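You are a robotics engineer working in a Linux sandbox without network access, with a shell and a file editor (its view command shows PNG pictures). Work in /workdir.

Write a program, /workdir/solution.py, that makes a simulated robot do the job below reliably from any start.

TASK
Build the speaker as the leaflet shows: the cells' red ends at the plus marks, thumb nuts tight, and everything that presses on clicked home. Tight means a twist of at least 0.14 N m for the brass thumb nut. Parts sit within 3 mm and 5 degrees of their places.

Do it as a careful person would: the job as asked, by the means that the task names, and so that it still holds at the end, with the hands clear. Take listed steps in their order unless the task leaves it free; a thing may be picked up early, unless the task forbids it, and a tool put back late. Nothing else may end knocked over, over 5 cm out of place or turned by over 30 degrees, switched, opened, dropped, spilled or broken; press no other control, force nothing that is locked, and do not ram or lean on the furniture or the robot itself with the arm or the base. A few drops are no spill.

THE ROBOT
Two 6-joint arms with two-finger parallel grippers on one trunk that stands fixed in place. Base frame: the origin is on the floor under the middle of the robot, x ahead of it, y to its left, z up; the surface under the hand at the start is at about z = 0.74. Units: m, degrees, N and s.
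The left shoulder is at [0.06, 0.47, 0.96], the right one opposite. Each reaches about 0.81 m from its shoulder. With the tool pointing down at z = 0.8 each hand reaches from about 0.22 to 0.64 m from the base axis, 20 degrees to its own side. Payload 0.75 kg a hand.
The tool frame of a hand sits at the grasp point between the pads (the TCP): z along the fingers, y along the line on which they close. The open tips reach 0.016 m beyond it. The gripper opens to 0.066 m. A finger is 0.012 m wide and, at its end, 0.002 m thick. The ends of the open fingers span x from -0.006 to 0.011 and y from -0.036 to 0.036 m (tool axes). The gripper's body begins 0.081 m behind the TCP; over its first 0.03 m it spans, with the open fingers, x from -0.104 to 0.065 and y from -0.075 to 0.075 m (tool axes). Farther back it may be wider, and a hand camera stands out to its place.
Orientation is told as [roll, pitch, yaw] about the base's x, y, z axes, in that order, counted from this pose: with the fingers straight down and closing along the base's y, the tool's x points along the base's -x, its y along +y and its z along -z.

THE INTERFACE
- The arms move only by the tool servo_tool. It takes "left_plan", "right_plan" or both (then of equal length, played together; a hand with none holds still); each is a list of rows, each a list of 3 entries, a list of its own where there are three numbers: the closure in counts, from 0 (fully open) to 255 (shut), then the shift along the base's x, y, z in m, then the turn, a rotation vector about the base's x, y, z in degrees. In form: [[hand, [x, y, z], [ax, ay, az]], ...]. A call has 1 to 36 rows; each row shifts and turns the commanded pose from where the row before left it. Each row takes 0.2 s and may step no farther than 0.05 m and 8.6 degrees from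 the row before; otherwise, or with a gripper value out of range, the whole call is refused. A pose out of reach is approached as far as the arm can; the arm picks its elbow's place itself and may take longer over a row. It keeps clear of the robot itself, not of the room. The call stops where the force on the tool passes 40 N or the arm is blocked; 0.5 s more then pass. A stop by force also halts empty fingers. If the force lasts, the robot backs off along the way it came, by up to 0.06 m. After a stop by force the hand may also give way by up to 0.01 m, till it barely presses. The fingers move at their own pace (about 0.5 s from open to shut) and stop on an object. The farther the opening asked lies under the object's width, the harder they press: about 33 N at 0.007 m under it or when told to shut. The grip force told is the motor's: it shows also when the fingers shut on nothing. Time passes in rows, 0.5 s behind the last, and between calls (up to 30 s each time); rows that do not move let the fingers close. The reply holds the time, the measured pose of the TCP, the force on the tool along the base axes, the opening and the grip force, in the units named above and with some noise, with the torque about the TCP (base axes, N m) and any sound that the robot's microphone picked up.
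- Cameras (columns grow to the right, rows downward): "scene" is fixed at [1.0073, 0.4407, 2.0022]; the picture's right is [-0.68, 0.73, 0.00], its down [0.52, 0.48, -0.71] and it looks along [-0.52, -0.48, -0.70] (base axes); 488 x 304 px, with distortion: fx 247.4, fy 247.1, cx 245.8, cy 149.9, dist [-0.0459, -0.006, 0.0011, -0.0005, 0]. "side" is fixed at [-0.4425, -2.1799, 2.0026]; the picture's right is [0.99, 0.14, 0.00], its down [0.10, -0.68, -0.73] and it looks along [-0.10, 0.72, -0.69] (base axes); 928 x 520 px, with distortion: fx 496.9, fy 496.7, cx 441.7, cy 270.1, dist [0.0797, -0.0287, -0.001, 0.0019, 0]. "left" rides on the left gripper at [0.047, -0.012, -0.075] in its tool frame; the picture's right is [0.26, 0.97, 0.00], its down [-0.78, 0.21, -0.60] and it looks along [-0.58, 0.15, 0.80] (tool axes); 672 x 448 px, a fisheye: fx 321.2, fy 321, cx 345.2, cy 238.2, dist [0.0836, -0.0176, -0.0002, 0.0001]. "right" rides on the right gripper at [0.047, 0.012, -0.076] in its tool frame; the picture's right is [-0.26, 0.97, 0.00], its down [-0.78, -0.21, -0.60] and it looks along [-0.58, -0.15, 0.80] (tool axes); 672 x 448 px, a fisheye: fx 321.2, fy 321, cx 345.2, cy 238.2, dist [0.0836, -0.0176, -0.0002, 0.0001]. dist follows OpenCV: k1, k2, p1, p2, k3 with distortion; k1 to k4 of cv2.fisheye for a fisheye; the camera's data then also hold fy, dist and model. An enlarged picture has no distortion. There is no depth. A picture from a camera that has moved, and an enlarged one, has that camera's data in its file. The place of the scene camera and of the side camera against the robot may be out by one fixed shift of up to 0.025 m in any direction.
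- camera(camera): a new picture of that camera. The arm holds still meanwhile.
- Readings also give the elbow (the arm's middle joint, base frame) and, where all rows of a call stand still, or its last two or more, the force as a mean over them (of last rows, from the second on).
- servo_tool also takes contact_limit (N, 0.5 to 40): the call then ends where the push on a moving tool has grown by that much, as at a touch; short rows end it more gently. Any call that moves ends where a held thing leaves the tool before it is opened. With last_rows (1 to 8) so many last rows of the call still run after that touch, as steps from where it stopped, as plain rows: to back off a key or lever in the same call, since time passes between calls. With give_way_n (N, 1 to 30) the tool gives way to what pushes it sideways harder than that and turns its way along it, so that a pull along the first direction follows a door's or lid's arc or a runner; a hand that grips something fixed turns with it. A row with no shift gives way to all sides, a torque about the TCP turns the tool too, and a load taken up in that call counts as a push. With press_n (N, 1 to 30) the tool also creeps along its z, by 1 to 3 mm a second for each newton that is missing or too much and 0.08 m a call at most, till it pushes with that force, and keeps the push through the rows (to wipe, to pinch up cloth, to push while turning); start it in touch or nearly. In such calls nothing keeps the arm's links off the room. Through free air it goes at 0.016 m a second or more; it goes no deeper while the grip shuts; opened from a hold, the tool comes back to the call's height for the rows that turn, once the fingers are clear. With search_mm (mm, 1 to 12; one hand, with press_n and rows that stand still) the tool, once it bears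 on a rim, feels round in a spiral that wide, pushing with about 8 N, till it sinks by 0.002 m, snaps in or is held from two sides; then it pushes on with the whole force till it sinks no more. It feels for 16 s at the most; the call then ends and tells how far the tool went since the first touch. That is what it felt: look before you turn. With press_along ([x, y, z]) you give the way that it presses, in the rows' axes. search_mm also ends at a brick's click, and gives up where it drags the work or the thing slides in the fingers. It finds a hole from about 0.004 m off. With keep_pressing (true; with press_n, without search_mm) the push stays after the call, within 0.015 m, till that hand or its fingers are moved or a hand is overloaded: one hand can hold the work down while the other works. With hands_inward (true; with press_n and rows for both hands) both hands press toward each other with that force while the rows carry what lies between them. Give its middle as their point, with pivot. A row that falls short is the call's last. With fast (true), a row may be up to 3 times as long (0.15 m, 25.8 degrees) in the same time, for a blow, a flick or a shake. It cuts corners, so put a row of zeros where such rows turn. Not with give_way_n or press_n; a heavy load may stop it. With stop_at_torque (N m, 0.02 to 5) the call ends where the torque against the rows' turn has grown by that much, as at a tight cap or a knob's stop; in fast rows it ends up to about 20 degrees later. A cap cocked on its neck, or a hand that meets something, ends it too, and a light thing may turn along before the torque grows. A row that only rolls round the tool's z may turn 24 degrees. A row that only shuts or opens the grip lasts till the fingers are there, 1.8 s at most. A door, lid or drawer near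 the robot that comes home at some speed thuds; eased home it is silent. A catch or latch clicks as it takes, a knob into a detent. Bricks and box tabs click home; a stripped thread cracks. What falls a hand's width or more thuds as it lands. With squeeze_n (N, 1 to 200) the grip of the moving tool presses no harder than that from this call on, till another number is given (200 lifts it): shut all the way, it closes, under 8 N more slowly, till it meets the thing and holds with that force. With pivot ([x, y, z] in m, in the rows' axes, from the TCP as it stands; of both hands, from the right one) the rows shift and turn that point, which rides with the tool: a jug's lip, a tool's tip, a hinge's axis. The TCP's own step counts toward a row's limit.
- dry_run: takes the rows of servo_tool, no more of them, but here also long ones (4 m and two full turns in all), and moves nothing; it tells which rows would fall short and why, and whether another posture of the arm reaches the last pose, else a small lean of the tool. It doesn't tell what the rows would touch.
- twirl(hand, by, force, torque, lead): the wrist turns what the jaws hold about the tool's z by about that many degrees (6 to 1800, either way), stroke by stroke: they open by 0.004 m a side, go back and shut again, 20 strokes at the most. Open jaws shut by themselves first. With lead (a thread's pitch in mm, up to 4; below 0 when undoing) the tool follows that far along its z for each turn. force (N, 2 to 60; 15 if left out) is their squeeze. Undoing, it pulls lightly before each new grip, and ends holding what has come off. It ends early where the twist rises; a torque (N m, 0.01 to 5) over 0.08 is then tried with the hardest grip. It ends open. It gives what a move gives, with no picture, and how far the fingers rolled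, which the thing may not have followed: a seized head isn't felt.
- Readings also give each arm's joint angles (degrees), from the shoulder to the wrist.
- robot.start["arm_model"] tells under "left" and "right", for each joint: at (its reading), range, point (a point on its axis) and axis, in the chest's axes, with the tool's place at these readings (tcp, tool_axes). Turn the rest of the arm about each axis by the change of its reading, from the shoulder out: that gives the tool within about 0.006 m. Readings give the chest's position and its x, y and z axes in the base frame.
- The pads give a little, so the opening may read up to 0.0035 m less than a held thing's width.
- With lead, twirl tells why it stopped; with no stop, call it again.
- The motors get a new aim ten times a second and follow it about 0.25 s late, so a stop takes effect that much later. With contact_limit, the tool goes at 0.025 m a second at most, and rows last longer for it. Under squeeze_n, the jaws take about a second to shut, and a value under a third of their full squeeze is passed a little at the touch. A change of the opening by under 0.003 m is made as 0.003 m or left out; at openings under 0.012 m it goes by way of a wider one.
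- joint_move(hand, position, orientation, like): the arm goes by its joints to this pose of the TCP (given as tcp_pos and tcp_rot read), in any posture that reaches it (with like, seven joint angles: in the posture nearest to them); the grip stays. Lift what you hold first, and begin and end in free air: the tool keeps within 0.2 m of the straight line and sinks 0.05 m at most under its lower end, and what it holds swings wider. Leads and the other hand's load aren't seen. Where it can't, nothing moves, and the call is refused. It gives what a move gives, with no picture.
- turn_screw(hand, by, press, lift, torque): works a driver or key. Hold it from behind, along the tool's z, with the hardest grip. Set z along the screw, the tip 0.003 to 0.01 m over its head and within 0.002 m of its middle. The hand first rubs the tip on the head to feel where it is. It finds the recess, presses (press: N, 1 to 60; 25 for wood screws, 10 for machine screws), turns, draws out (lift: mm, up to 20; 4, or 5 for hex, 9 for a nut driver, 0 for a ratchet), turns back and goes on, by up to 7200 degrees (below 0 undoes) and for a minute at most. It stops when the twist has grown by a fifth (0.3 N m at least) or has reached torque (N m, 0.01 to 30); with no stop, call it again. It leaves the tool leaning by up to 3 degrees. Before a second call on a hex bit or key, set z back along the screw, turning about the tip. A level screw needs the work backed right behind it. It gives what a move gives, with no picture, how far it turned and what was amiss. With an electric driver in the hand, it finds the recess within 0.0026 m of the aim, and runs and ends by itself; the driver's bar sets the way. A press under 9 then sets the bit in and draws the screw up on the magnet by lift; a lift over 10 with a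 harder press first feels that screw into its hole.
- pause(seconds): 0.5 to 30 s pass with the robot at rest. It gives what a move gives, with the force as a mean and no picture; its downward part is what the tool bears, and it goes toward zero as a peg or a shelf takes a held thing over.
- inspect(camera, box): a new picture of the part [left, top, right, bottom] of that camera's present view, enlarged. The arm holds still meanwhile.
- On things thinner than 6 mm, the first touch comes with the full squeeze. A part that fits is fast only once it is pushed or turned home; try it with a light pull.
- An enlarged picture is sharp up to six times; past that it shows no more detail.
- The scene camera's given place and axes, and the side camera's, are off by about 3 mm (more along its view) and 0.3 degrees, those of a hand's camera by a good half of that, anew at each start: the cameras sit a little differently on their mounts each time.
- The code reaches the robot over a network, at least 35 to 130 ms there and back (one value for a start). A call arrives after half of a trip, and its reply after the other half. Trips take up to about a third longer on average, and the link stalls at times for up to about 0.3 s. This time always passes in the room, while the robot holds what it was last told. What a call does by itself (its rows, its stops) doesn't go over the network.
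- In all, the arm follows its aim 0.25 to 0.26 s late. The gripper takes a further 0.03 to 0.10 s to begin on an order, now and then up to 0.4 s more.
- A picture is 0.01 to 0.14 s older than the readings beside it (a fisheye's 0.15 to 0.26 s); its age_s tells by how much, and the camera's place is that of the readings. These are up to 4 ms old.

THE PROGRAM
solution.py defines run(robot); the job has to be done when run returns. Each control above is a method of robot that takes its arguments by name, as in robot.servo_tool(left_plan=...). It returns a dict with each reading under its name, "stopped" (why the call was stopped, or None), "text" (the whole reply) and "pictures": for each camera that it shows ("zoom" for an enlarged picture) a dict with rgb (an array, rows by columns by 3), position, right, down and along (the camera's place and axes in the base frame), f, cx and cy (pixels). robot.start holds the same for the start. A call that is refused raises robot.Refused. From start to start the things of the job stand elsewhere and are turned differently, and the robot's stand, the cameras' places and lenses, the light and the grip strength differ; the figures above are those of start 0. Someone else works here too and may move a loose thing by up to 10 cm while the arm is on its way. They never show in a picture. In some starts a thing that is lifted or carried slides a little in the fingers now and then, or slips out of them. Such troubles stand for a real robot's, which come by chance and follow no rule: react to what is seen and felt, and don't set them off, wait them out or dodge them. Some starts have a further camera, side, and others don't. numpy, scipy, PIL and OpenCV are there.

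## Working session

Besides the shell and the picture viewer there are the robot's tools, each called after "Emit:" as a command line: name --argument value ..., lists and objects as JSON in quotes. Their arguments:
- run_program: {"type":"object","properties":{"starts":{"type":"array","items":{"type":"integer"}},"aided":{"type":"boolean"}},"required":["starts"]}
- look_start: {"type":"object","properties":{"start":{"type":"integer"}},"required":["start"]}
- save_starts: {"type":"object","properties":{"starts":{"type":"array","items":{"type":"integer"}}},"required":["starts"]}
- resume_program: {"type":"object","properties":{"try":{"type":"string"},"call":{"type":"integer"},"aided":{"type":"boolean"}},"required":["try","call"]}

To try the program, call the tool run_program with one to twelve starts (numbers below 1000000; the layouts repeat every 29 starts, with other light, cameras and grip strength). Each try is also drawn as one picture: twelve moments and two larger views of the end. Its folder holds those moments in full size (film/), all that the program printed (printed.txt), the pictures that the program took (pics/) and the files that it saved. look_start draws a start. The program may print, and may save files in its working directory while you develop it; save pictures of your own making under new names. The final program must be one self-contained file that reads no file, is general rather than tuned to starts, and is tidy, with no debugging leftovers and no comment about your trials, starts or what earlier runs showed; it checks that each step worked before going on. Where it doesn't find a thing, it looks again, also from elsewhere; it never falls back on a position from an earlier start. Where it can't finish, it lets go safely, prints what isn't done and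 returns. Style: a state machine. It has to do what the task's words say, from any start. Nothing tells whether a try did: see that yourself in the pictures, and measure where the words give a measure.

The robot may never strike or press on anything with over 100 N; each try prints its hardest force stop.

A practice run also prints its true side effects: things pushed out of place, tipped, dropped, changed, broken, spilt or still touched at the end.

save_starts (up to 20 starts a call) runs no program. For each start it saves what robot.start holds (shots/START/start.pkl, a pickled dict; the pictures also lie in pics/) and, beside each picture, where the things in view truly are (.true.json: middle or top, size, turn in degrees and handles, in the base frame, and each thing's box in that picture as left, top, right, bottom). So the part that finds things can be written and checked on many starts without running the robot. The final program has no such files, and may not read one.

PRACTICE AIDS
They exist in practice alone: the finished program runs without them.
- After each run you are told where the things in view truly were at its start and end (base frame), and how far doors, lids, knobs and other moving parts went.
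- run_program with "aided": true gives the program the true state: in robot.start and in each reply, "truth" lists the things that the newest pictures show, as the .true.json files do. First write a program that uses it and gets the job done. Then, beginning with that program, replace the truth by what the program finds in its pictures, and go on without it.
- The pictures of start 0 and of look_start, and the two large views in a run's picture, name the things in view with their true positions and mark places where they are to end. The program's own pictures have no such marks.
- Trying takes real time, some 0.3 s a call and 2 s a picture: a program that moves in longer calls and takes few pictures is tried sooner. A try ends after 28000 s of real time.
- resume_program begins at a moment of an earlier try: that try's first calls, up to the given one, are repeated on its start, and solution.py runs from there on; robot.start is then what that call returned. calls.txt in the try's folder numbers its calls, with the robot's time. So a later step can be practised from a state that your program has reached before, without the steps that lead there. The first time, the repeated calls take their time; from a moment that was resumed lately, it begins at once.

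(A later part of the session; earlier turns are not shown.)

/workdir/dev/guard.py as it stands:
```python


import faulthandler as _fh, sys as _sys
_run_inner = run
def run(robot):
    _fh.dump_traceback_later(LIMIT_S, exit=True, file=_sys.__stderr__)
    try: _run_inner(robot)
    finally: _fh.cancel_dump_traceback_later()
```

Emit:
run_program --starts '[19,106]'

```text
start 19: the program ran to its end; ended at 132 s after 126 calls; force stops 0; side effects: none; picture: runs/019_start19/film.png
truly, at the start (base frame, m): speaker shell middle [0.473, -0.011, 0.77], turned -86.0 degrees; amplifier board middle [0.305, 0.396, 0.77], turned -48.0 degrees; speaker front panel middle [0.499, 0.328, 0.76], turned -84.0 degrees; speaker driver middle [0.542, -0.258, 0.763], turned -89.0 degrees; speaker driver middle [0.543, -0.378, 0.763], turned -89.0 degrees; lithium cell middle [0.429, 0.251, 0.753], turned -84.0 degrees; lithium cell middle [0.381, 0.246, 0.753], turned -84.0 degrees; brass thumb nut middle [0.309, 0.336, 0.75], turned 96.0 degrees; brass thumb nut middle [0.315, 0.278, 0.75], turned 96.0 degrees; brass thumb nut middle [0.321, 0.221, 0.75], turned 96.0 degrees; round grille middle [0.457, -0.259, 0.752], turned 91.0 degrees; tweeter middle [0.399, -0.224, 0.755], turned 97.0 degrees; round grille middle [0.458, -0.379, 0.752], turned 91.0 degrees; tweeter middle [0.391, -0.39, 0.755], turned 91.0 degrees; volume knob middle [0.391, -0.32, 0.753], turned 91.0 degrees; green button cap middle [0.338, -0.376, 0.751], turned 91.0 degrees
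truly, at the end (base frame, m): speaker shell middle [0.473, -0.011, 0.77], turned -86.0 degrees; amplifier board middle [0.305, 0.396, 0.77], turned -48.0 degrees; speaker front panel middle [0.499, 0.328, 0.76], turned -84.0 degrees; speaker driver middle [0.542, -0.258, 0.763], turned -89.0 degrees; speaker driver middle [0.543, -0.378, 0.763], turned -89.0 degrees; lithium cell middle [0.429, 0.251, 0.753], turned -84.0 degrees; lithium cell middle [0.381, 0.246, 0.753], turned -84.0 degrees; brass thumb nut middle [0.309, 0.336, 0.75], turned 96.0 degrees; brass thumb nut middle [0.315, 0.278, 0.75], turned 96.0 degrees; brass thumb nut middle [0.321, 0.221, 0.75], turned 96.0 degrees; round grille middle [0.457, -0.259, 0.752], turned 91.0 degrees; tweeter middle [0.399, -0.224, 0.755], turned 97.0 degrees; round grille middle [0.458, -0.379, 0.752], turned 91.0 degrees; tweeter middle [0.391, -0.39, 0.755], turned 91.0 degrees; volume knob middle [0.391, -0.32, 0.753], turned 91.0 degrees; green button cap middle [0.338, -0.376, 0.751], turned 91.0 degrees

start 106: the program ran to its end; ended at 138 s after 126 calls; force stops 0; side effects: none; picture: runs/019_start106/film.png
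truly, at the start (base frame, m): speaker shell middle [0.473, -0.011, 0.77], turned -86.0 degrees; amplifier board middle [0.305, 0.396, 0.77], turned -48.0 degrees; speaker front panel middle [0.499, 0.327, 0.76], turned -84.0 degrees; speaker driver middle [0.542, -0.259, 0.763], turned -89.0 degrees; speaker driver middle [0.543, -0.378, 0.763], turned -89.0 degrees; lithium cell middle [0.429, 0.251, 0.753], turned -84.0 degrees; lithium cell middle [0.381, 0.246, 0.753], turned -84.0 degrees; brass thumb nut middle [0.309, 0.336, 0.75], turned 96.0 degrees; brass thumb nut middle [0.315, 0.278, 0.75], turned 96.0 degrees; brass thumb nut middle [0.322, 0.22, 0.75], turned 96.0 degrees; round grille middle [0.457, -0.259, 0.752], turned 91.0 degrees; tweeter middle [0.399, -0.224, 0.755], turned 97.0 degrees; round grille middle [0.458, -0.379, 0.752], turned 91.0 degrees; tweeter middle [0.391, -0.39, 0.755], turned 91.0 degrees; volume knob middle [0.391, -0.32, 0.753], turned 91.0 degrees; green button cap middle [0.338, -0.376, 0.751], turned 91.0 degrees
truly, at the end (base frame, m): speaker shell middle [0.473, -0.011, 0.77], turned -86.0 degrees; amplifier board middle [0.305, 0.396, 0.77], turned -48.0 degrees; speaker front panel middle [0.499, 0.327, 0.76], turned -84.0 degrees; speaker driver middle [0.542, -0.259, 0.763], turned -89.0 degrees; speaker driver middle [0.543, -0.378, 0.763], turned -89.0 degrees; lithium cell middle [0.429, 0.251, 0.753], turned -84.0 degrees; lithium cell middle [0.381, 0.246, 0.753], turned -84.0 degrees; brass thumb nut middle [0.309, 0.336, 0.75], turned 96.0 degrees; brass thumb nut middle [0.315, 0.278, 0.75], turned 96.0 degrees; brass thumb nut middle [0.322, 0.22, 0.75], turned 96.0 degrees; round grille middle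 [0.457, -0.259, 0.752], turned 91.0 degrees; tweeter middle [0.399, -0.224, 0.755], turned 97.0 degrees; round grille middle [0.458, -0.379, 0.752], turned 91.0 degrees; tweeter middle [0.391, -0.39, 0.755], turned 91.0 degrees; volume knob middle [0.391, -0.32, 0.753], turned 91.0 degrees; green button cap middle [0.338, -0.376, 0.751], turned 91.0 degrees
```

```bash
cd /workdir; ls; wc -l src/*.py dev/*.py; cat build.sh
```

```text
__pycache__
build.sh
dev
mont.py
pics
runs
shots
solution.py
src
start0
summ.py
summ.txt
    80 src/a_geom.py
   107 src/b1_shape.py
   200 src/b2_kit.py
   226 src/c_arm.py
   189 src/d_view.py
   148 src/e_eye.py
   148 src/f_plan.py
   150 src/g_bench.py
   396 src/h_job.py
     1 dev/_stop.py
    49 dev/base0.py
    13 dev/cal1.py
    33 dev/cal2.py
    27 dev/cal3.py
    12 dev/chk.py
     8 dev/fing0.py
    24 dev/fing1.py
   101 dev/fit0.py
     9 dev/fit1.py
    21 dev/fit2.py
    12 dev/fit3.py
    10 dev/fit4.py
    44 dev/geo_shell.py
     8 dev/guard.py
   112 dev/harness.py
    21 dev/ident.py
    25 dev/kin0.py
    97 dev/kitp.py
    13 dev/lead0.py
    22 dev/m1.py
    28 dev/meas.py
    19 dev/plot.py
    14 dev/rect0.py
     4 dev/resume.py
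    48 dev/run_collect.py
     7 dev/show.py
     6 dev/sub.py
    10 dev/t.py
    12 dev/tray0.py
    27 dev/vw.py
  2481 total
#!/bin/bash
# build.sh LIMIT_S dev-files...   (LIMIT_S=0: final build, no guard)
cd /workdir; L=$1; shift
cat src/*.py "$@" > solution.py
if [ "$L" != 0 ]; then sed "s/LIMIT_S/$L/" dev/guard.py >> solution.py; fi
grep -n "while " solution.py; python3 -m py_compile solution.py && wc -l solution.py
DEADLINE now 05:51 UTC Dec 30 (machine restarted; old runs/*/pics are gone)
!!! An endless loop in solution.py blocks run_program for 28000 s (lost 23 h that way). NO while True; always build with dev/guard.py watchdog. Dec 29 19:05 restarted work.
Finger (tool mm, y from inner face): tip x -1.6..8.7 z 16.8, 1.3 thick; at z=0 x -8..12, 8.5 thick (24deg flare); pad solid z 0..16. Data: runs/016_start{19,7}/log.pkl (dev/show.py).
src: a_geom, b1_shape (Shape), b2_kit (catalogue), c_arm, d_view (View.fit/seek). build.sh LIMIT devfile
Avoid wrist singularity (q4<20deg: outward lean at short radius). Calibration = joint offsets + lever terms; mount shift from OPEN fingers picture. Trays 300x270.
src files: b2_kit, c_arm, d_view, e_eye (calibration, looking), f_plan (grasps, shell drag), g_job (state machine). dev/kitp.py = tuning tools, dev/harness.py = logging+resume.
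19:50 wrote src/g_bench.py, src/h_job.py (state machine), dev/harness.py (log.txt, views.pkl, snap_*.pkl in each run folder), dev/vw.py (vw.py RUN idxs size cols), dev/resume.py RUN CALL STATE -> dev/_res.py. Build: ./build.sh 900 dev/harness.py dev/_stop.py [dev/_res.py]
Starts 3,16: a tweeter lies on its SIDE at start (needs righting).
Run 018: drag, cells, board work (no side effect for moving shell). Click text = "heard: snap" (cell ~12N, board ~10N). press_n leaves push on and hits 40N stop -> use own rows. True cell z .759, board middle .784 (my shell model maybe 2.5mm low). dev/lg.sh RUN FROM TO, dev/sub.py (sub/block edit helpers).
```

```bash
cd /workdir; cat src/a_geom.py src/c_arm.py
```

```text
"""Builds the loudspeaker kit with two arms, guided by the hand cameras."""
import cv2
import numpy as np
from scipy.optimize import least_squares
from scipy.spatial import ConvexHull
from scipy.spatial.transform import Rotation

MM = 0.001
DEG = np.pi / 180
UP = np.array([0.0, 0.0, 1.0])
TOOL_DOWN = np.diag([-1.0, 1.0, -1.0])


class Trouble(Exception):
    """A step did not work out."""


# ---------------------------------------------------------------- poses

def unit(v):
    v = np.asarray(v, float)
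    return v / np.maximum(np.linalg.norm(v, axis=-1, keepdims=True), 1e-12)


def turn(vector):
    return cv2.Rodrigues(np.asarray(vector, float).reshape(3, 1))[0]


def turn_of(matrix):
    return Rotation.from_matrix(matrix[:3, :3]).as_rotvec()


def about_z(angle):
    return turn(UP * angle)


def frame(rotation=None, origin=(0, 0, 0)):
    pose = np.eye(4)
    if rotation is not None:
        pose[:3, :3] = rotation
    pose[:3, 3] = origin
    return pose


def shift(x=0.0, y=0.0, z=0.0):
    return frame(None, (x, y, z))


def inverse(pose):
    return frame(pose[:3, :3].T, -pose[:3, :3].T @ pose[:3, 3])


def carry(pose, points):
    return np.asarray(points, float) @ pose[:3, :3].T + pose[:3, 3]


def nudge(pose, step):
    """Turns (first three) a pose about its origin and shifts it (last three), in the outer axes."""
    return frame(turn(step[:3]) @ pose[:3, :3], pose[:3, 3] + step[3:])


def gap(pose, other):
    """The step that nudges other onto pose."""
    return np.r_[turn_of(pose[:3, :3] @ other[:3, :3].T), pose[:3, 3] - other[:3, 3]]


def yaw_of(pose):
    return np.arctan2(pose[1, 0] - pose[0, 1], pose[0, 0] + pose[1, 1])


def levelled(pose):
    return frame(about_z(yaw_of(pose)), pose[:3, 3])


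def wrap(angle):
    return (angle + np.pi) % (2 * np.pi) - np.pi


def skew(v):
    return np.array([[0, -v[2], v[1]], [v[2], 0, -v[0]], [-v[1], v[0], 0]])


# ---------------------------------------------------------------- arms

OPEN_WIDTH = 0.066
TRAVEL_Z = TABLE_Z + 0.135
PLAY = np.array([0.22, 0.70, 0.25, 0.35, 0.30, 0.20]) * DEG
TURNING_JOINTS = [0, 1, 3, 4, 5, 6]
BENDING_JOINTS = [1, 2, 4]
SOUNDS = ("click", "thud", "crack")


def tool_pose(point, heading, lean=0.0):
    """Fingers down, closing across the heading, and leaning so that they point along it."""
    return frame(about_z(heading) @ turn((0, -lean, 0)) @ TOOL_DOWN, point)


def heading_of(poses):
    return np.arctan2(-poses[..., 1, 0] - poses[..., 0, 1], poses[..., 1, 1] - poses[..., 0, 0])


def camera_pose(picture):
    axes = np.array([picture["right"], picture["down"], picture["along"]], float).T
    return frame(Rotation.from_matrix(axes).as_matrix(), picture["position"])


class Arm:
    """One arm. Poses are true ones: the joint readings plus the errors that its camera has shown them to have."""

    def __init__(self, robot, side):
        self.robot, self.side = robot, side
        model, chest = robot.start["arm_model"][side], np.round(robot.start["chest position"], 3)
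        self.model_angles = np.array(model["at"])[TURNING_JOINTS] * DEG
        self.axes = unit(np.array(model["axis"])[TURNING_JOINTS])
        self.pivots = np.array(model["point"])[TURNING_JOINTS] + chest
        self.model_tool = frame(Rotation.from_matrix(np.array(model["tool_axes"]).T).as_matrix(), model["tcp"] + chest)
        self.shoulder, elbow, wrist = self.pivots[BENDING_JOINTS]
        self.upper_arm, self.forearm = np.linalg.norm(elbow - self.shoulder), np.linalg.norm(wrist - elbow)
        self.hand_length = np.linalg.norm(self.model_tool[:3, 3] - wrist)
        self.errors = np.zeros(9)
        self.slack = np.zeros(6)
        self.closure = 0
        self.heard = set()
        self.partner = None
        self.last_steps = []
        self.take(robot.start)

    def forward(self, angles):
        """The tool's pose at these joint angles, and how it turns and shifts with each."""
        link, axes, pivots = np.eye(4), [], []
        for axis, pivot, angle in zip(self.axes, self.pivots, angles - self.model_angles):
            axes.append(link[:3, :3] @ axis)
            pivots.append(carry(link, pivot))
            rotation = turn(axis * angle)
            link = link @ frame(rotation, pivot - rotation @ pivot)
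        pose, axes = link @ self.model_tool, np.array(axes)
        return pose, np.vstack([axes.T, np.cross(axes, pose[:3, 3] - np.array(pivots)).T])

    def solve(self, pose, angles=None):
        """Joint angles for a pose, elbow up."""
        if angles is None:
            bearing = self.bearing(self.wrist_of(pose))
            senses = np.sign(self.axes[:, 2])
            angles = np.array([senses[0] * bearing, 0.4, 1.4, 0.0, 1.3, senses[5] * wrap(heading_of(pose) - bearing)])
        for _ in range(40):
            reached, jacobian = self.forward(angles)
            step = np.linalg.solve(jacobian.T @ jacobian + 1e-6 * np.eye(6), jacobian.T @ gap(pose, reached))
            angles = angles + step * min(1.0, 0.3 / max(np.abs(step).max(), 1e-9))
            angles[2] = max(angles[2], 4 * DEG)
            if np.abs(step).max() < 1e-6:
                break
        return angles

    def amiss(self, angles, errors=None):
        """True minus read joint angles: an offset each, and a droop that grows with the tool's leverage."""
        errors = self.errors if errors is None else errors
        droop = np.zeros(6)
        droop[BENDING_JOINTS] = -errors[6:] * self.forward(angles)[1][5, BENDING_JOINTS]
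        return errors[:6] + droop

    def wrist_of(self, poses):
        return poses[..., :3, 3] - self.hand_length * poses[..., :3, 2]

    def bearing(self, points):
        return np.arctan2(points[..., 1] - self.shoulder[1], points[..., 0] - self.shoulder[0])

    def spare_reach(self, poses):
        return self.upper_arm + self.forearm - np.linalg.norm(self.wrist_of(poses) - self.shoulder, axis=-1)

    def strain(self, poses):
        """0 for easy poses, 1 and more for those that are too far, too near, or too straight or twisted at the wrist."""
        wrist = self.wrist_of(poses)
        out = wrist - self.shoulder
        distance, bearing = np.linalg.norm(out, axis=-1), self.bearing(wrist)
        cosine = (self.forearm ** 2 + distance ** 2 - self.upper_arm ** 2) / (2 * self.forearm * distance)
        slope = np.arcsin(out[..., 2] / distance) - np.arccos(np.clip(cosine, -1, 1))
        forearm = np.stack([np.cos(slope) * np.cos(bearing), np.cos(slope) * np.sin(bearing), np.sin(slope)], -1)
        bend = np.arccos(np.clip((forearm * poses[..., :3, 2]).sum(-1), -1, 1)) / DEG
        twist = np.abs(wrap(heading_of(poses) - bearing)) / DEG
        terms = [(0.035 - self.spare_reach(poses)) / 0.027, (32 - bend) / 14, (bend - 100) / 18, (twist - 100) / 50,
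                 (0.25 - np.hypot(out[..., 0], out[..., 1])) / 0.07]
        return np.maximum(np.max(terms, axis=0), 0)

    def take(self, reply):
        self.reply = reply
        rotation = Rotation.from_euler("xyz", reply[self.side + "_tcp_rot"], degrees=True).as_matrix()
        read = frame(rotation @ TOOL_DOWN, reply[self.side + "_tcp_pos"])
        angles = np.array(reply[self.side + "_joint angles"])[TURNING_JOINTS] * DEG
        pose, jacobian = self.forward(angles)
        weight = np.array([1, 1, 1, 400, 400, 400.0])
        self.joints = angles + np.linalg.solve(jacobian.T @ (jacobian * weight[:, None]) + np.eye(6),
                                               jacobian.T @ (weight * gap(read, pose)))
        self.opening = reply[self.side + "_opening"]
        self.lift = reply[self.side + "_force"][2]
        self.heard |= {sound for sound in SOUNDS if sound in reply["text"].lower()}

    @property
    def pose(self):
        return self.forward(self.joints + self.amiss(self.joints))[0]

    def send(self, steps, rests, **options):
        """Plays these steps (turn, shift) and some still rows; tells whether nothing stopped them."""
        rows = [[self.closure, step[3:].tolist(), (step[:3] / DEG).tolist()] for step in [*steps, *np.zeros((rests, 6))]]
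        for first in range(0, len(rows), 36):
            self.take(self.robot.servo_tool(**{self.side + "_plan": rows[first:first + 36]}, **options))
            self.partner.take(self.reply)
            if self.reply["stopped"]:
                return False
        return True

    def steps_between(self, start, end, pace):
        """Steps from one set of joint angles to another, with the wrist going straight."""
        first, last = self.forward(start)[0], self.forward(end)[0]
        fewest = int(max(np.linalg.norm(last[:3, 3] - first[:3, 3]) / pace, np.abs(end - start)[3:].max() / (12 * DEG))) + 1
        for count in range(fewest, 4 * fewest + 30):
            poses = [first]
            for share in np.arange(1, count + 1) / count:
                rotation = self.forward(start + share * (end - start))[0][:3, :3]
                wrist = (1 - share) * self.wrist_of(first) + share * self.wrist_of(last)
                poses.append(frame(rotation, wrist + self.hand_length * rotation[:, 2]))
            steps = np.array([gap(b, a) for a, b in zip(poses, poses[1:])])
            if np.linalg.norm(steps[:, :3], axis=1).max() < 8 * DEG and np.linalg.norm(steps[:, 3:], axis=1).max() < 0.045:
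                return steps
        raise Trouble("no smooth way to a pose")

    def move(self, *goals, pace=0.035, rests=1, **options):
        """Moves through poses. Each joint is sent past its place by the play that its friction leaves."""
        before = self.joints
        start = aim = before + self.slack
        steps, place = [], before
        for goal in goals:
            wanted = self.solve(goal)
            wanted = wanted - self.amiss(wanted - self.amiss(wanted))
            way = np.clip((wanted - place) / (0.08 * DEG), -1, 1)
            steps += list(self.steps_between(aim, wanted + way * PLAY, pace))
            aim, place = wanted + way * PLAY, wanted
        self.last_steps = steps
        free = self.send(steps, rests, **options)
        moved = (np.abs(self.joints - before) > 0.1 * DEG) & (np.abs(aim - start) > 0.1 * DEG)
        self.slack = np.clip(aim - self.joints, -PLAY, PLAY) if free else np.zeros(6)
        self.slack += 0.6 * moved * free * (np.sign(way) * PLAY - self.slack)
        return free

    def miss(self, goal):
        """How far the tool is from a pose, in m and in radians."""
        step = gap(goal, self.pose)
        return np.linalg.norm(step[3:]), np.linalg.norm(step[:3])

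    def within_reach(self, pose):
        out = self.wrist_of(pose) - self.shoulder
        return shift(*-unit(out * (1, 1, 0)) * 1.1 * max(0.0, 0.012 - self.spare_reach(pose))) @ pose

    def travel(self, goal, rests=3):
        """Goes up, over and down to a pose."""
        here = self.pose
        way = []
        if np.linalg.norm((goal - here)[:2, 3]) > 0.03 or self.miss(goal)[1] > 12 * DEG:
            way = [self.within_reach(shift(z=TRAVEL_Z - pose[2, 3]) @ pose) for pose in (here, goal) if pose[2, 3] < TRAVEL_Z - 0.005]
        if goal[2, 3] < TRAVEL_Z - 0.005 and way:
            self.require(self.move(*way, rests=0), way[-1], 0.03)
            way = []
        self.require(self.move(*way, goal, rests=rests), goal, 0.03)
        if self.miss(goal)[0] > 0.012:
            self.require(self.move(goal, rests=rests), goal, 0.012)

    def require(self, free, goal, tolerance):
        if not free:
            raise Trouble(f"the {self.side} arm was stopped: {self.reply['stopped']}")
        if self.miss(goal)[0] > tolerance:
            raise Trouble(f"the {self.side} arm falls short of a pose")

    def glide(self, goal, stride=0.004):
        """Goes straight down to a pose in short strides, each making good the error of the last. Where something
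        holds it up, it takes back the strides that came to nothing; it tells whether it arrived."""
        idle, lowest = [], self.pose[2, 3]
        for _ in range(int(abs(lowest - goal[2, 3]) / stride) + 8):
            left = self.pose[2, 3] - goal[2, 3]
            if left < 0.5 * MM:
                return True
            self.require(self.move(shift(z=left - stride if left > 1.3 * stride else 0.0) @ goal), goal, np.inf)
            idle = [] if self.pose[2, 3] < lowest - 0.5 * MM else idle + self.last_steps
            lowest = min(lowest, self.pose[2, 3])
            if sum(step[5] for step in idle) < -8 * MM:
                break
        if idle:
            self.send([-step for step in reversed(idle)], 1)
        return self.pose[2, 3] - goal[2, 3] < 1.5 * MM

    def settle(self, goal, tolerance, tries=5):
        """Corrects the tool's place sideways till it is within the tolerance."""
        for _ in range(tries):
            step = gap(goal, self.pose)
            if np.hypot(*step[3:5]) < tolerance and np.linalg.norm(step[:3]) < 1.0 * DEG:
                return True
            level = min(self.pose[2, 3] - 0.3 * MM, goal[2, 3] + 1 * MM)
            self.require(self.move(shift(z=max(level - goal[2, 3], -2 * MM)) @ goal), goal, np.inf)
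        return False

    def set_opening(self, width):
        self.closure = int(np.clip(round(255 * (1 - width / OPEN_WIDTH)), 0, 255))
        self.send([], 4)

    def press(self, force, rests=10, **options):
        """Pushes straight down."""
        self.send([], rests, press_n=force, press_along=[0, 0, -1], **options)
        self.slack = np.zeros(6)
```

```bash
cd /workdir; cat src/b1_shape.py src/b2_kit.py
```

```text
# ---------------------------------------------------------------- shapes

def ring_points(radius, z, count, x=0.0, y=0.0):
    angles = (np.arange(count) + 0.5) * 2 * np.pi / count
    return np.c_[x + radius * np.cos(angles), y + radius * np.sin(angles), np.full(count, z)]


def box_corners(low, high):
    return np.array([(x, y, z) for x in (low[0], high[0]) for y in (low[1], high[1]) for z in (low[2], high[2])], float)


def stroke(start, end, count):
    """Edge samples (place and direction) along a line."""
    start, end = np.array(start, float), np.array(end, float)
    shares = (np.arange(count)[:, None] + 1) / (count + 1)
    return np.c_[start + shares * (end - start), np.tile(unit(end - start), (count, 1))]


class Shape:
    """What a rigid thing looks like: its edges, the convex blocks that hide what is behind them, and spots of
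    known colour. It is described in mm and answers in m."""

    def __init__(self, name, low, high, round_about=None):
        self.name, self.round_about = name, round_about
        self.corners = box_corners(low, high) * MM
        self.middle = self.corners.mean(0)
        self.size = np.ptp(self.corners, axis=0)
        self.lines, self.top_lines, self.lathes, self.blocks, self.hulls, self.spots = [], [], [], [], [], []

    def mark(self, samples, top=True):
        self.lines.append(samples)
        if top:
            self.top_lines.append(samples)

    def outline(self, corners, z, spacing=4.0, top=True):
        for a, b in zip(corners, np.roll(corners, -1, axis=0)):
            self.mark(stroke((*a, z), (*b, z), max(1, int(np.linalg.norm(np.subtract(b, a)) / spacing))), top)

    def rectangle(self, x, y, z, half_x, half_y, spacing=4.0, top=True):
        self.outline(np.array([(-1, -1), (1, -1), (1, 1), (-1, 1)]) * (half_x, half_y) + (x, y), z, spacing, top)

    def circle(self, x, y, z, radius, count, top=True):
        spokes = ring_points(1, 0, count)
        self.mark(np.c_[spokes * radius + (x, y, z), np.cross(UP, spokes)], top)

    def block(self, points):
        self.hulls.append(np.array(points, float) * MM)
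        planes = ConvexHull(np.array(points, float)).equations
        planes = planes[np.unique(planes.round(4), axis=0, return_index=True)[1]]
        self.blocks.append(np.c_[planes[:, :3], (planes[:, 3] + 0.12) * MM])

    def box(self, x, y, half_x, half_y, bottom, top, spacing=None):
        self.block(box_corners((x - half_x, y - half_y, bottom), (x + half_x, y + half_y, top)))
        if spacing:
            self.rectangle(x, y, top, half_x, half_y, spacing)

    def lathe(self, profile, x=0.0, y=0.0, count=24, rotation=np.eye(3)):
        """A turned solid, from the bottom up, as (radius, height, whether a crease shows there)."""
        place = frame(rotation, (x, y, 0))
        self.lathes.append((np.array(profile, float), place, count))
        for (r0, z0, _), (r1, z1, _) in zip(profile, profile[1:]):
            if z1 - z0 > 0.5:
                self.block(carry(place, np.r_[ring_points(r0, z0, 12), ring_points(r1, z1, 12)]))

    def colour(self, tone, points):
        self.spots += [(np.array(point, float) * MM, tone) for point in points]

    def edges(self, eye):
        """The edges that would show from this place of the shape's frame, if nothing hid them."""
        found = list(self.lines)
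        for profile, place, count in self.lathes:
            samples = self.lathe_edges(profile, carry(inverse(place), eye / MM), count)
            found.append(np.c_[carry(place, samples[:, :3]), samples[:, 3:] @ place[:3, :3].T])
        return np.vstack(found) * (MM, MM, MM, 1, 1, 1) if found else np.zeros((0, 6))

    @staticmethod
    def lathe_edges(profile, eye, count):
        spokes = ring_points(1, 0, count)
        closed = np.r_[[(0, profile[0, 1])], profile[:, :2], [(0, profile[-1, 1])]]
        runs = np.diff(closed, axis=0)
        facing = runs[:, 1:] * (spokes @ eye - closed[:-1, :1]) - runs[:, :1] * (eye[2] - closed[:-1, 1:]) > 0
        found = []
        for k, (radius, z, crease) in enumerate(profile):
            shows = facing[k] | facing[k + 1] if crease else facing[k] ^ facing[k + 1]
            found.append(np.c_[spokes * radius + UP * z, np.cross(UP, spokes)][shows])
        for (r0, z0, _), (r1, z1, _) in zip(profile, profile[1:]):
            if z1 - z0 > 2:
                cosine = (r0 + (r1 - r0) / (z1 - z0) * (eye[2] - z0)) / max(np.hypot(eye[0], eye[1]), 1e-6)
                for side in (-1, 1) if abs(cosine) < 0.95 else ():
                    spoke = about_z(np.arctan2(eye[1], eye[0]) + side * np.arccos(cosine))[:, 0]
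                    steps = int(np.clip((z1 - z0) * count / (9 * max(r0, r1)), 1, 16))
                    found.append(stroke(spoke * r0 + UP * z0, spoke * r1 + UP * z1, steps))
        return np.vstack(found)

    def hides(self, eye, points):
        """Which of these points of its frame lie behind or inside the shape, seen from the eye."""
        hidden = np.zeros(len(points), bool)
        for planes in self.blocks:
            at_eye = planes[:, :3] @ eye + planes[:, 3]
            slope = (points - eye) @ planes[:, :3].T
            crossing = -at_eye / np.where(np.abs(slope) < 1e-12, 1e-12, slope)
            enters = np.where(slope < 0, crossing, 0).max(1)
            leaves = np.where(slope >= 0, crossing, 1).min(1)
            hidden |= enters < np.minimum(leaves, 1)
        return hidden


# ---------------------------------------------------------------- the kit (mm; x along the speaker, y toward the knob)

TABLE_Z = 0.74
TRAY_Z = TABLE_Z + 4 * MM
WALL_TOP, BOARD_SEAT, PANEL_SEAT = 42.0, 28.1, 43.5
PANEL_TOP = PANEL_SEAT + 4
STEM_SHOULDER = BOARD_SEAT + 20
STUD_PLACES = [(x, y) for x in (-117, 117) for y in (-41, 41)]
STUD_PROFILE = [(2.85, PANEL_SEAT, 0), (2.85, 56.5, 1), (1.6, 59.7, 1)]
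STEM_PROFILE = [(4.95, 2.4, 1), (4.95, 20.0, 1), (2.7, 20.0, 0), (2.7, 24.5, 0), (1.4, 26.9, 1)]
SHAFT_PROFILE = [(4.2, 13.2, 1), (4.2, 20.0, 1), (2.7, 20.0, 0), (2.7, 24.5, 0), (1.4, 26.9, 1)]


def turned_shape(name, profile, circles=(), colours=(), count=32):
    """An upright turned part. Circles are (radius, height) on its top, the first being its rim."""
    radius = max(r for r, _, _ in profile)
    shape = Shape(name, (-radius, -radius, profile[0][1]), (radius, radius, profile[-1][1]), round_about=2)
    shape.lathe(profile, count=count)
    for k, (r, z) in enumerate(circles):
        shape.circle(0, 0, z, r, count if k == 0 else count // 2)
    del shape.lines[:1]
    for tone, r, z in colours:
        shape.colour(tone, ring_points(r, z + 0.2, 6))
    return shape


def add_pins(shape):
    for x in (-42, 42):
        shape.lathe([(2.0, BOARD_SEAT, 0), (2.0, 33.5, 0), (0.9, 36.2, 1)], x, 22, 8)


def shell_shape():
    shape = Shape("shell", (-130, -55, 0), (130, 55, 60))
    shape.box(0, 0, 130, 55, 0, 3.3)
    shape.rectangle(0, 0, WALL_TOP, 130, 55, 6)
    shape.rectangle(0, 0, 0, 130, 55, 8, top=False)
    a, b = 6.85, 1.8
    plus = np.array([(a, -b), (a, b), (b, b), (b, a), (-b, a), (-b, b), (-a, b), (-a, -b), (-b, -b), (-b, -a), (b, -a), (b, -b)])
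    for side in (-1, 1):
        shape.box(side * 128.6, 0, 1.4, 55, 0, WALL_TOP)
        shape.box(0, side * 53.6, 130, 1.4, 0, WALL_TOP)
        shape.mark(stroke((side * 127.2, -30, WALL_TOP), (side * 127.2, 30, WALL_TOP), 4), top=False)
        shape.mark(stroke((-100, side * 52.2, WALL_TOP), (100, side * 52.2, WALL_TOP), 10), top=False)
        row = side * 17.55
        shape.outline(plus + (side * 54, row), 3.5)
        shape.rectangle(-side * 54, row, 3.5, a, b)
        shape.box(0, row, 25, 4.9, 3, 7.1, 7)
        shape.colour("red", [(side * 54 + dx, row, 3.8) for dx in (-3, 0, 3)])
        for end in (-1, 1):
            for y in (6.45, 28.6):
                shape.box(end * 21, side * y, 3, 1.5, 3, 16.6, 6)
            shape.box(end * 34.5, row, 1.15, 5, 3, 20.9, 4)
            shape.lathe([(3.7, 4, 0), (3.7, BOARD_SEAT, 1)], end * 42, side * 22, 8)
    for x, y in STUD_PLACES:
        shape.lathe([(7.5, 4, 0), (7.5, PANEL_SEAT, 1)], x, y, 10)
        shape.lathe(STUD_PROFILE, x, y, 10)
    add_pins(shape)
    shape.colour("dark", [(x, y, 44) for x in (-100, -50, 0, 50, 100) for y in (-49, 49)] + [(x, 0, 44) for x in (-122, 122)])
    return shape


def pins_shape():
    shape = Shape("pins", (-46, 18, BOARD_SEAT), (46, 26, 37))
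    add_pins(shape)
    return shape


def panel_shape():
    shape = Shape("front panel", (-130, -55, 0), (130, 55, 4))
    shape.box(0, 0, 130, 55, 0, 4, 6)
    shape.rectangle(0, 0, 0, 130, 55, 16, top=False)
    for x, y in STUD_PLACES:
        shape.circle(x, y, 4, 3.6, 10)
    for side in (-1, 1):
        shape.circle(side * 114, 0, 4, 8, 14)
        shape.circle(side * 68, 0, 4, 23.5, 28)
    for x in (-24, 0, 24):
        shape.circle(x, -20, 4, 6.2, 10)
        for y in (-37.85, -31.25):
            shape.mark(stroke((x - 8, y, 4), (x + 8, y, 4), 4))
    shape.circle(0, 16, 4, 6.2, 10)
    shape.colour("green", [(x, -34.5, 4.2) for x in (-29, -24, -19)])
    shape.colour("orange", [(x, -34.5, 4.2) for x in (19, 24, 29)])
    shape.colour("grey", [(x, y, 4.2) for x in (-95, 95) for y in (-42, 42)] + [(0, 42, 4.2)])
    return shape


def board_shape():
    shape = Shape("amplifier board", (-48, -30, 0), (48, 30, 27))
    shape.box(0, 0, 48, 30, 0, 2.4, 4)
    shape.rectangle(0, 0, 0, 48, 30, 10, top=False)
    for x in (-42, 42):
        shape.circle(x, 22, 2.4, 2.65, 10)
    for x in (-24, 0, 24):
        shape.lathe(STEM_PROFILE, x, -20, 8)
    shape.box(0, 16, 7.85, 7.85, 2.4, 13.2, 4)
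    shape.rectangle(0, 16, 2.4, 7.85, 7.85, 5, top=False)
    shape.lathe(SHAFT_PROFILE, 0, 16, 8)
    for y in (-2, 10):
        shape.lathe([(3.85, 2.4, 0), (3.85, 10.8, 1)], 29, y, 10)
    shape.box(-29, 1, 6.9, 6.9, 2.4, 4.6, 4)
    shape.colour("green", [(x, y, 2.6) for x, y in ((-42, -12), (-42, 10), (-25, 22), (25, 24), (42, 8), (42, -22), (-12, -4), (12, -4))])
    shape.colour("blue", [(x, 16 + y, 13.4) for x in (-6, 6) for y in (-6, 6)])
    return shape


def cell_shape():
    shape = Shape("cell", (-32.5, -9, -9), (32.5, 9, 9), round_about=0)
    shape.lathe([(9, -32.5, 1), (9, 19.5, 1), (9, 32.3, 1)], count=28, rotation=turn((0, np.pi / 2, 0)))
    shape.top_lines += [stroke((x, -6, 7.5), (x, 6, 7.5), 6) for x in (-32.5, 19.5, 32.3)]
    shape.colour("red", [(x, y, 8.4) for x in (23, 28) for y in (-4, 4)])
    shape.colour("blue", [(x, y, 8.4) for x in (-28, -8, 14) for y in (-4, 4)])
    return shape


def tray_shape():
    shape = Shape("tray", (-150, -135, 0), (150, 135, 10))
    shape.rectangle(0, 0, 10, 148, 133, 10)
    return shape


def fingers_shape(opening):
    """Both fingers, in the tool's frame."""
    shape = Shape("fingers", (-10, -42, -10), (13, 42, 17))
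    for side in (-1, 1):
        def place(points):
            return (np.array(points, float) + (0, opening / MM / 2, 0)) * (1, side, 1)
        shape.block(place([(x, y, 16.4) for x in (-1.8, 8.7) for y in (0, 1.5)] + [(x, y, -32) for x in (-21, 19) for y in (0, 23.5)]))
        shape.block(place(box_corners((-30, 0, -62), (25, 33, -40))))
        shape.mark(stroke(*place([(8.7, 0, 16.4), (-1.84, 0, 16.4)]), 8))
        shape.mark(stroke(*place([(-1.84, 0.17, 16.4), (-11.7, 3.03, -10.4)]), 12))
        shape.mark(stroke(*place([(8.7, 0.62, 16.4), (14.22, 12.22, -10.4)]), 12))
    return shape


def cap_shape(name, tone):
    return turned_shape(name, [(7.5, 0, 1), (7.5, 12.7, 0), (6.8, 14.1, 1)], [(7.2, 13.6)], [(tone, 4.5, 14.1)])


def peg_shape(name, profile, lift):
    """What stands out of the panel of a stud, stem or shaft, from the panel's top."""
    profile = [(r, max(z + lift - PANEL_TOP, 0.0), crease) for r, z, crease in profile]
    return turned_shape(name, profile, [profile[-1][:2]], count=20)


SHELL, PINS, TRAY = shell_shape(), pins_shape(), tray_shape()
STUD = peg_shape("stud", STUD_PROFILE, 0)
STEM = peg_shape("stem", STEM_PROFILE, BOARD_SEAT)
SHAFT = peg_shape("shaft", SHAFT_PROFILE, BOARD_SEAT)


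class Part:
    """A kind of part and how it is held: the width between the pads, the spot (x, y) between them, how low the
    fingertips go, and the headings of the hand. entry is its way from the first touch to its seat, rest how high it
    lies in its tray."""

    def __init__(self, shape, width, tips, entry, spot=(0, 0), headings=(0,), clicks=True, rest=0):
        self.shape, self.name, self.clicks = shape, shape.name, clicks
        self.width, self.entry, self.rest = width * MM, entry * MM, TRAY_Z + rest * MM
        self.spot, self.headings = np.array([*spot, tips]) * MM, np.array(headings) * DEG
        self.round = shape.round_about == 2


CELL = Part(cell_shape(), 18, -4.5, 14, headings=(0, 180), rest=9)
BOARD = Part(board_shape(), 15.7, 4.5, 8.2, (0, 16), (0, 90, 180, 270), clicks=False, rest=9)
PANEL = Part(panel_shape(), 39.2, -2, 16.5, (-110.4, 0), (90, 270), clicks=False, rest=14)
NUT = Part(turned_shape("thumb nut", [(7, 0, 0), (7, 3, 0), (10.8, 3, 1), (10.8, 13, 1)], [(10.8, 13), (3.3, 13)],
                        [("yellow", 7.5, 13)]), 21.5, 2.5, 12.5, clicks=False)
DRIVER = Part(turned_shape("driver", [(14.8, 0, 1), (14.8, 10.5, 1), (22.5, 26, 0), (26, 26, 1), (26, 39, 1)],
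                           [(26, 39), (23, 39)], [("dark", 15, 39)], 40), 52, 27.5, 26)
GRILLE = Part(turned_shape("grille", [(29.6, 0, 1), (29.6, 15.9, 1)], [(29.6, 15.9), (26.35, 15.9)],
                           [("red", 28, 15.9)], 48), 59.2, 4, 13)
TWEETER = Part(turned_shape("tweeter", [(7.1, 0, 1), (7.1, 8.3, 0), (10.5, 8.3, 1), (10.5, 18.5, 0), (9.7, 19.5, 0)],
                            [(10.3, 19), (7, 19.5)], [("dark", 8.7, 19.5)]), 21, 10, 8.3)
KNOB = Part(turned_shape("volume knob", [(11.5, 0, 1), (11.5, 16.8, 1), (10.7, 17.9, 1)], [(11.1, 17.4)],
                         [("grey", 7, 17.9)]), 23, 5, 7)
GREEN_CAP = Part(cap_shape("green cap", "green"), 15, 4, 7)
WHITE_CAP = Part(cap_shape("white cap", "pale"), 15, 4, 7)
ORANGE_CAP = Part(cap_shape("orange cap", "orange"), 15, 4, 7)


class Step:
    """A part and its seat in the shell's frame; peg is the shape on the panel that it slips over."""

    def __init__(self, part, x, y, z, yaw=0.0, peg=None):
        self.part, self.peg = part, peg
        self.seat = frame(about_z(yaw * DEG), np.array([x, y, z]) * MM)
        self.done, self.tries = False, 0


def leaflet():
    return ([Step(CELL, 0, 17.55, 16.1), Step(CELL, 0, -17.55, 16.1, 180), Step(BOARD, 0, 0, BOARD_SEAT), Step(PANEL, 0, 0, PANEL_SEAT)]
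            + [Step(NUT, x, y, PANEL_TOP, peg=STUD) for x, y in STUD_PLACES]
            + [Step(DRIVER, x, 0, PANEL_TOP - 26) for x in (-68, 68)]
            + [Step(GRILLE, x, 0, PANEL_TOP) for x in (-68, 68)]
            + [Step(TWEETER, x, 0, PANEL_TOP - 8.3) for x in (-114, 114)]
            + [Step(KNOB, 0, 16, STEM_SHOULDER, peg=SHAFT)]
            + [Step(cap, x, -20, STEM_SHOULDER, peg=STEM) for cap, x in ((GREEN_CAP, -24), (WHITE_CAP, 0), (ORANGE_CAP, 24))])
```

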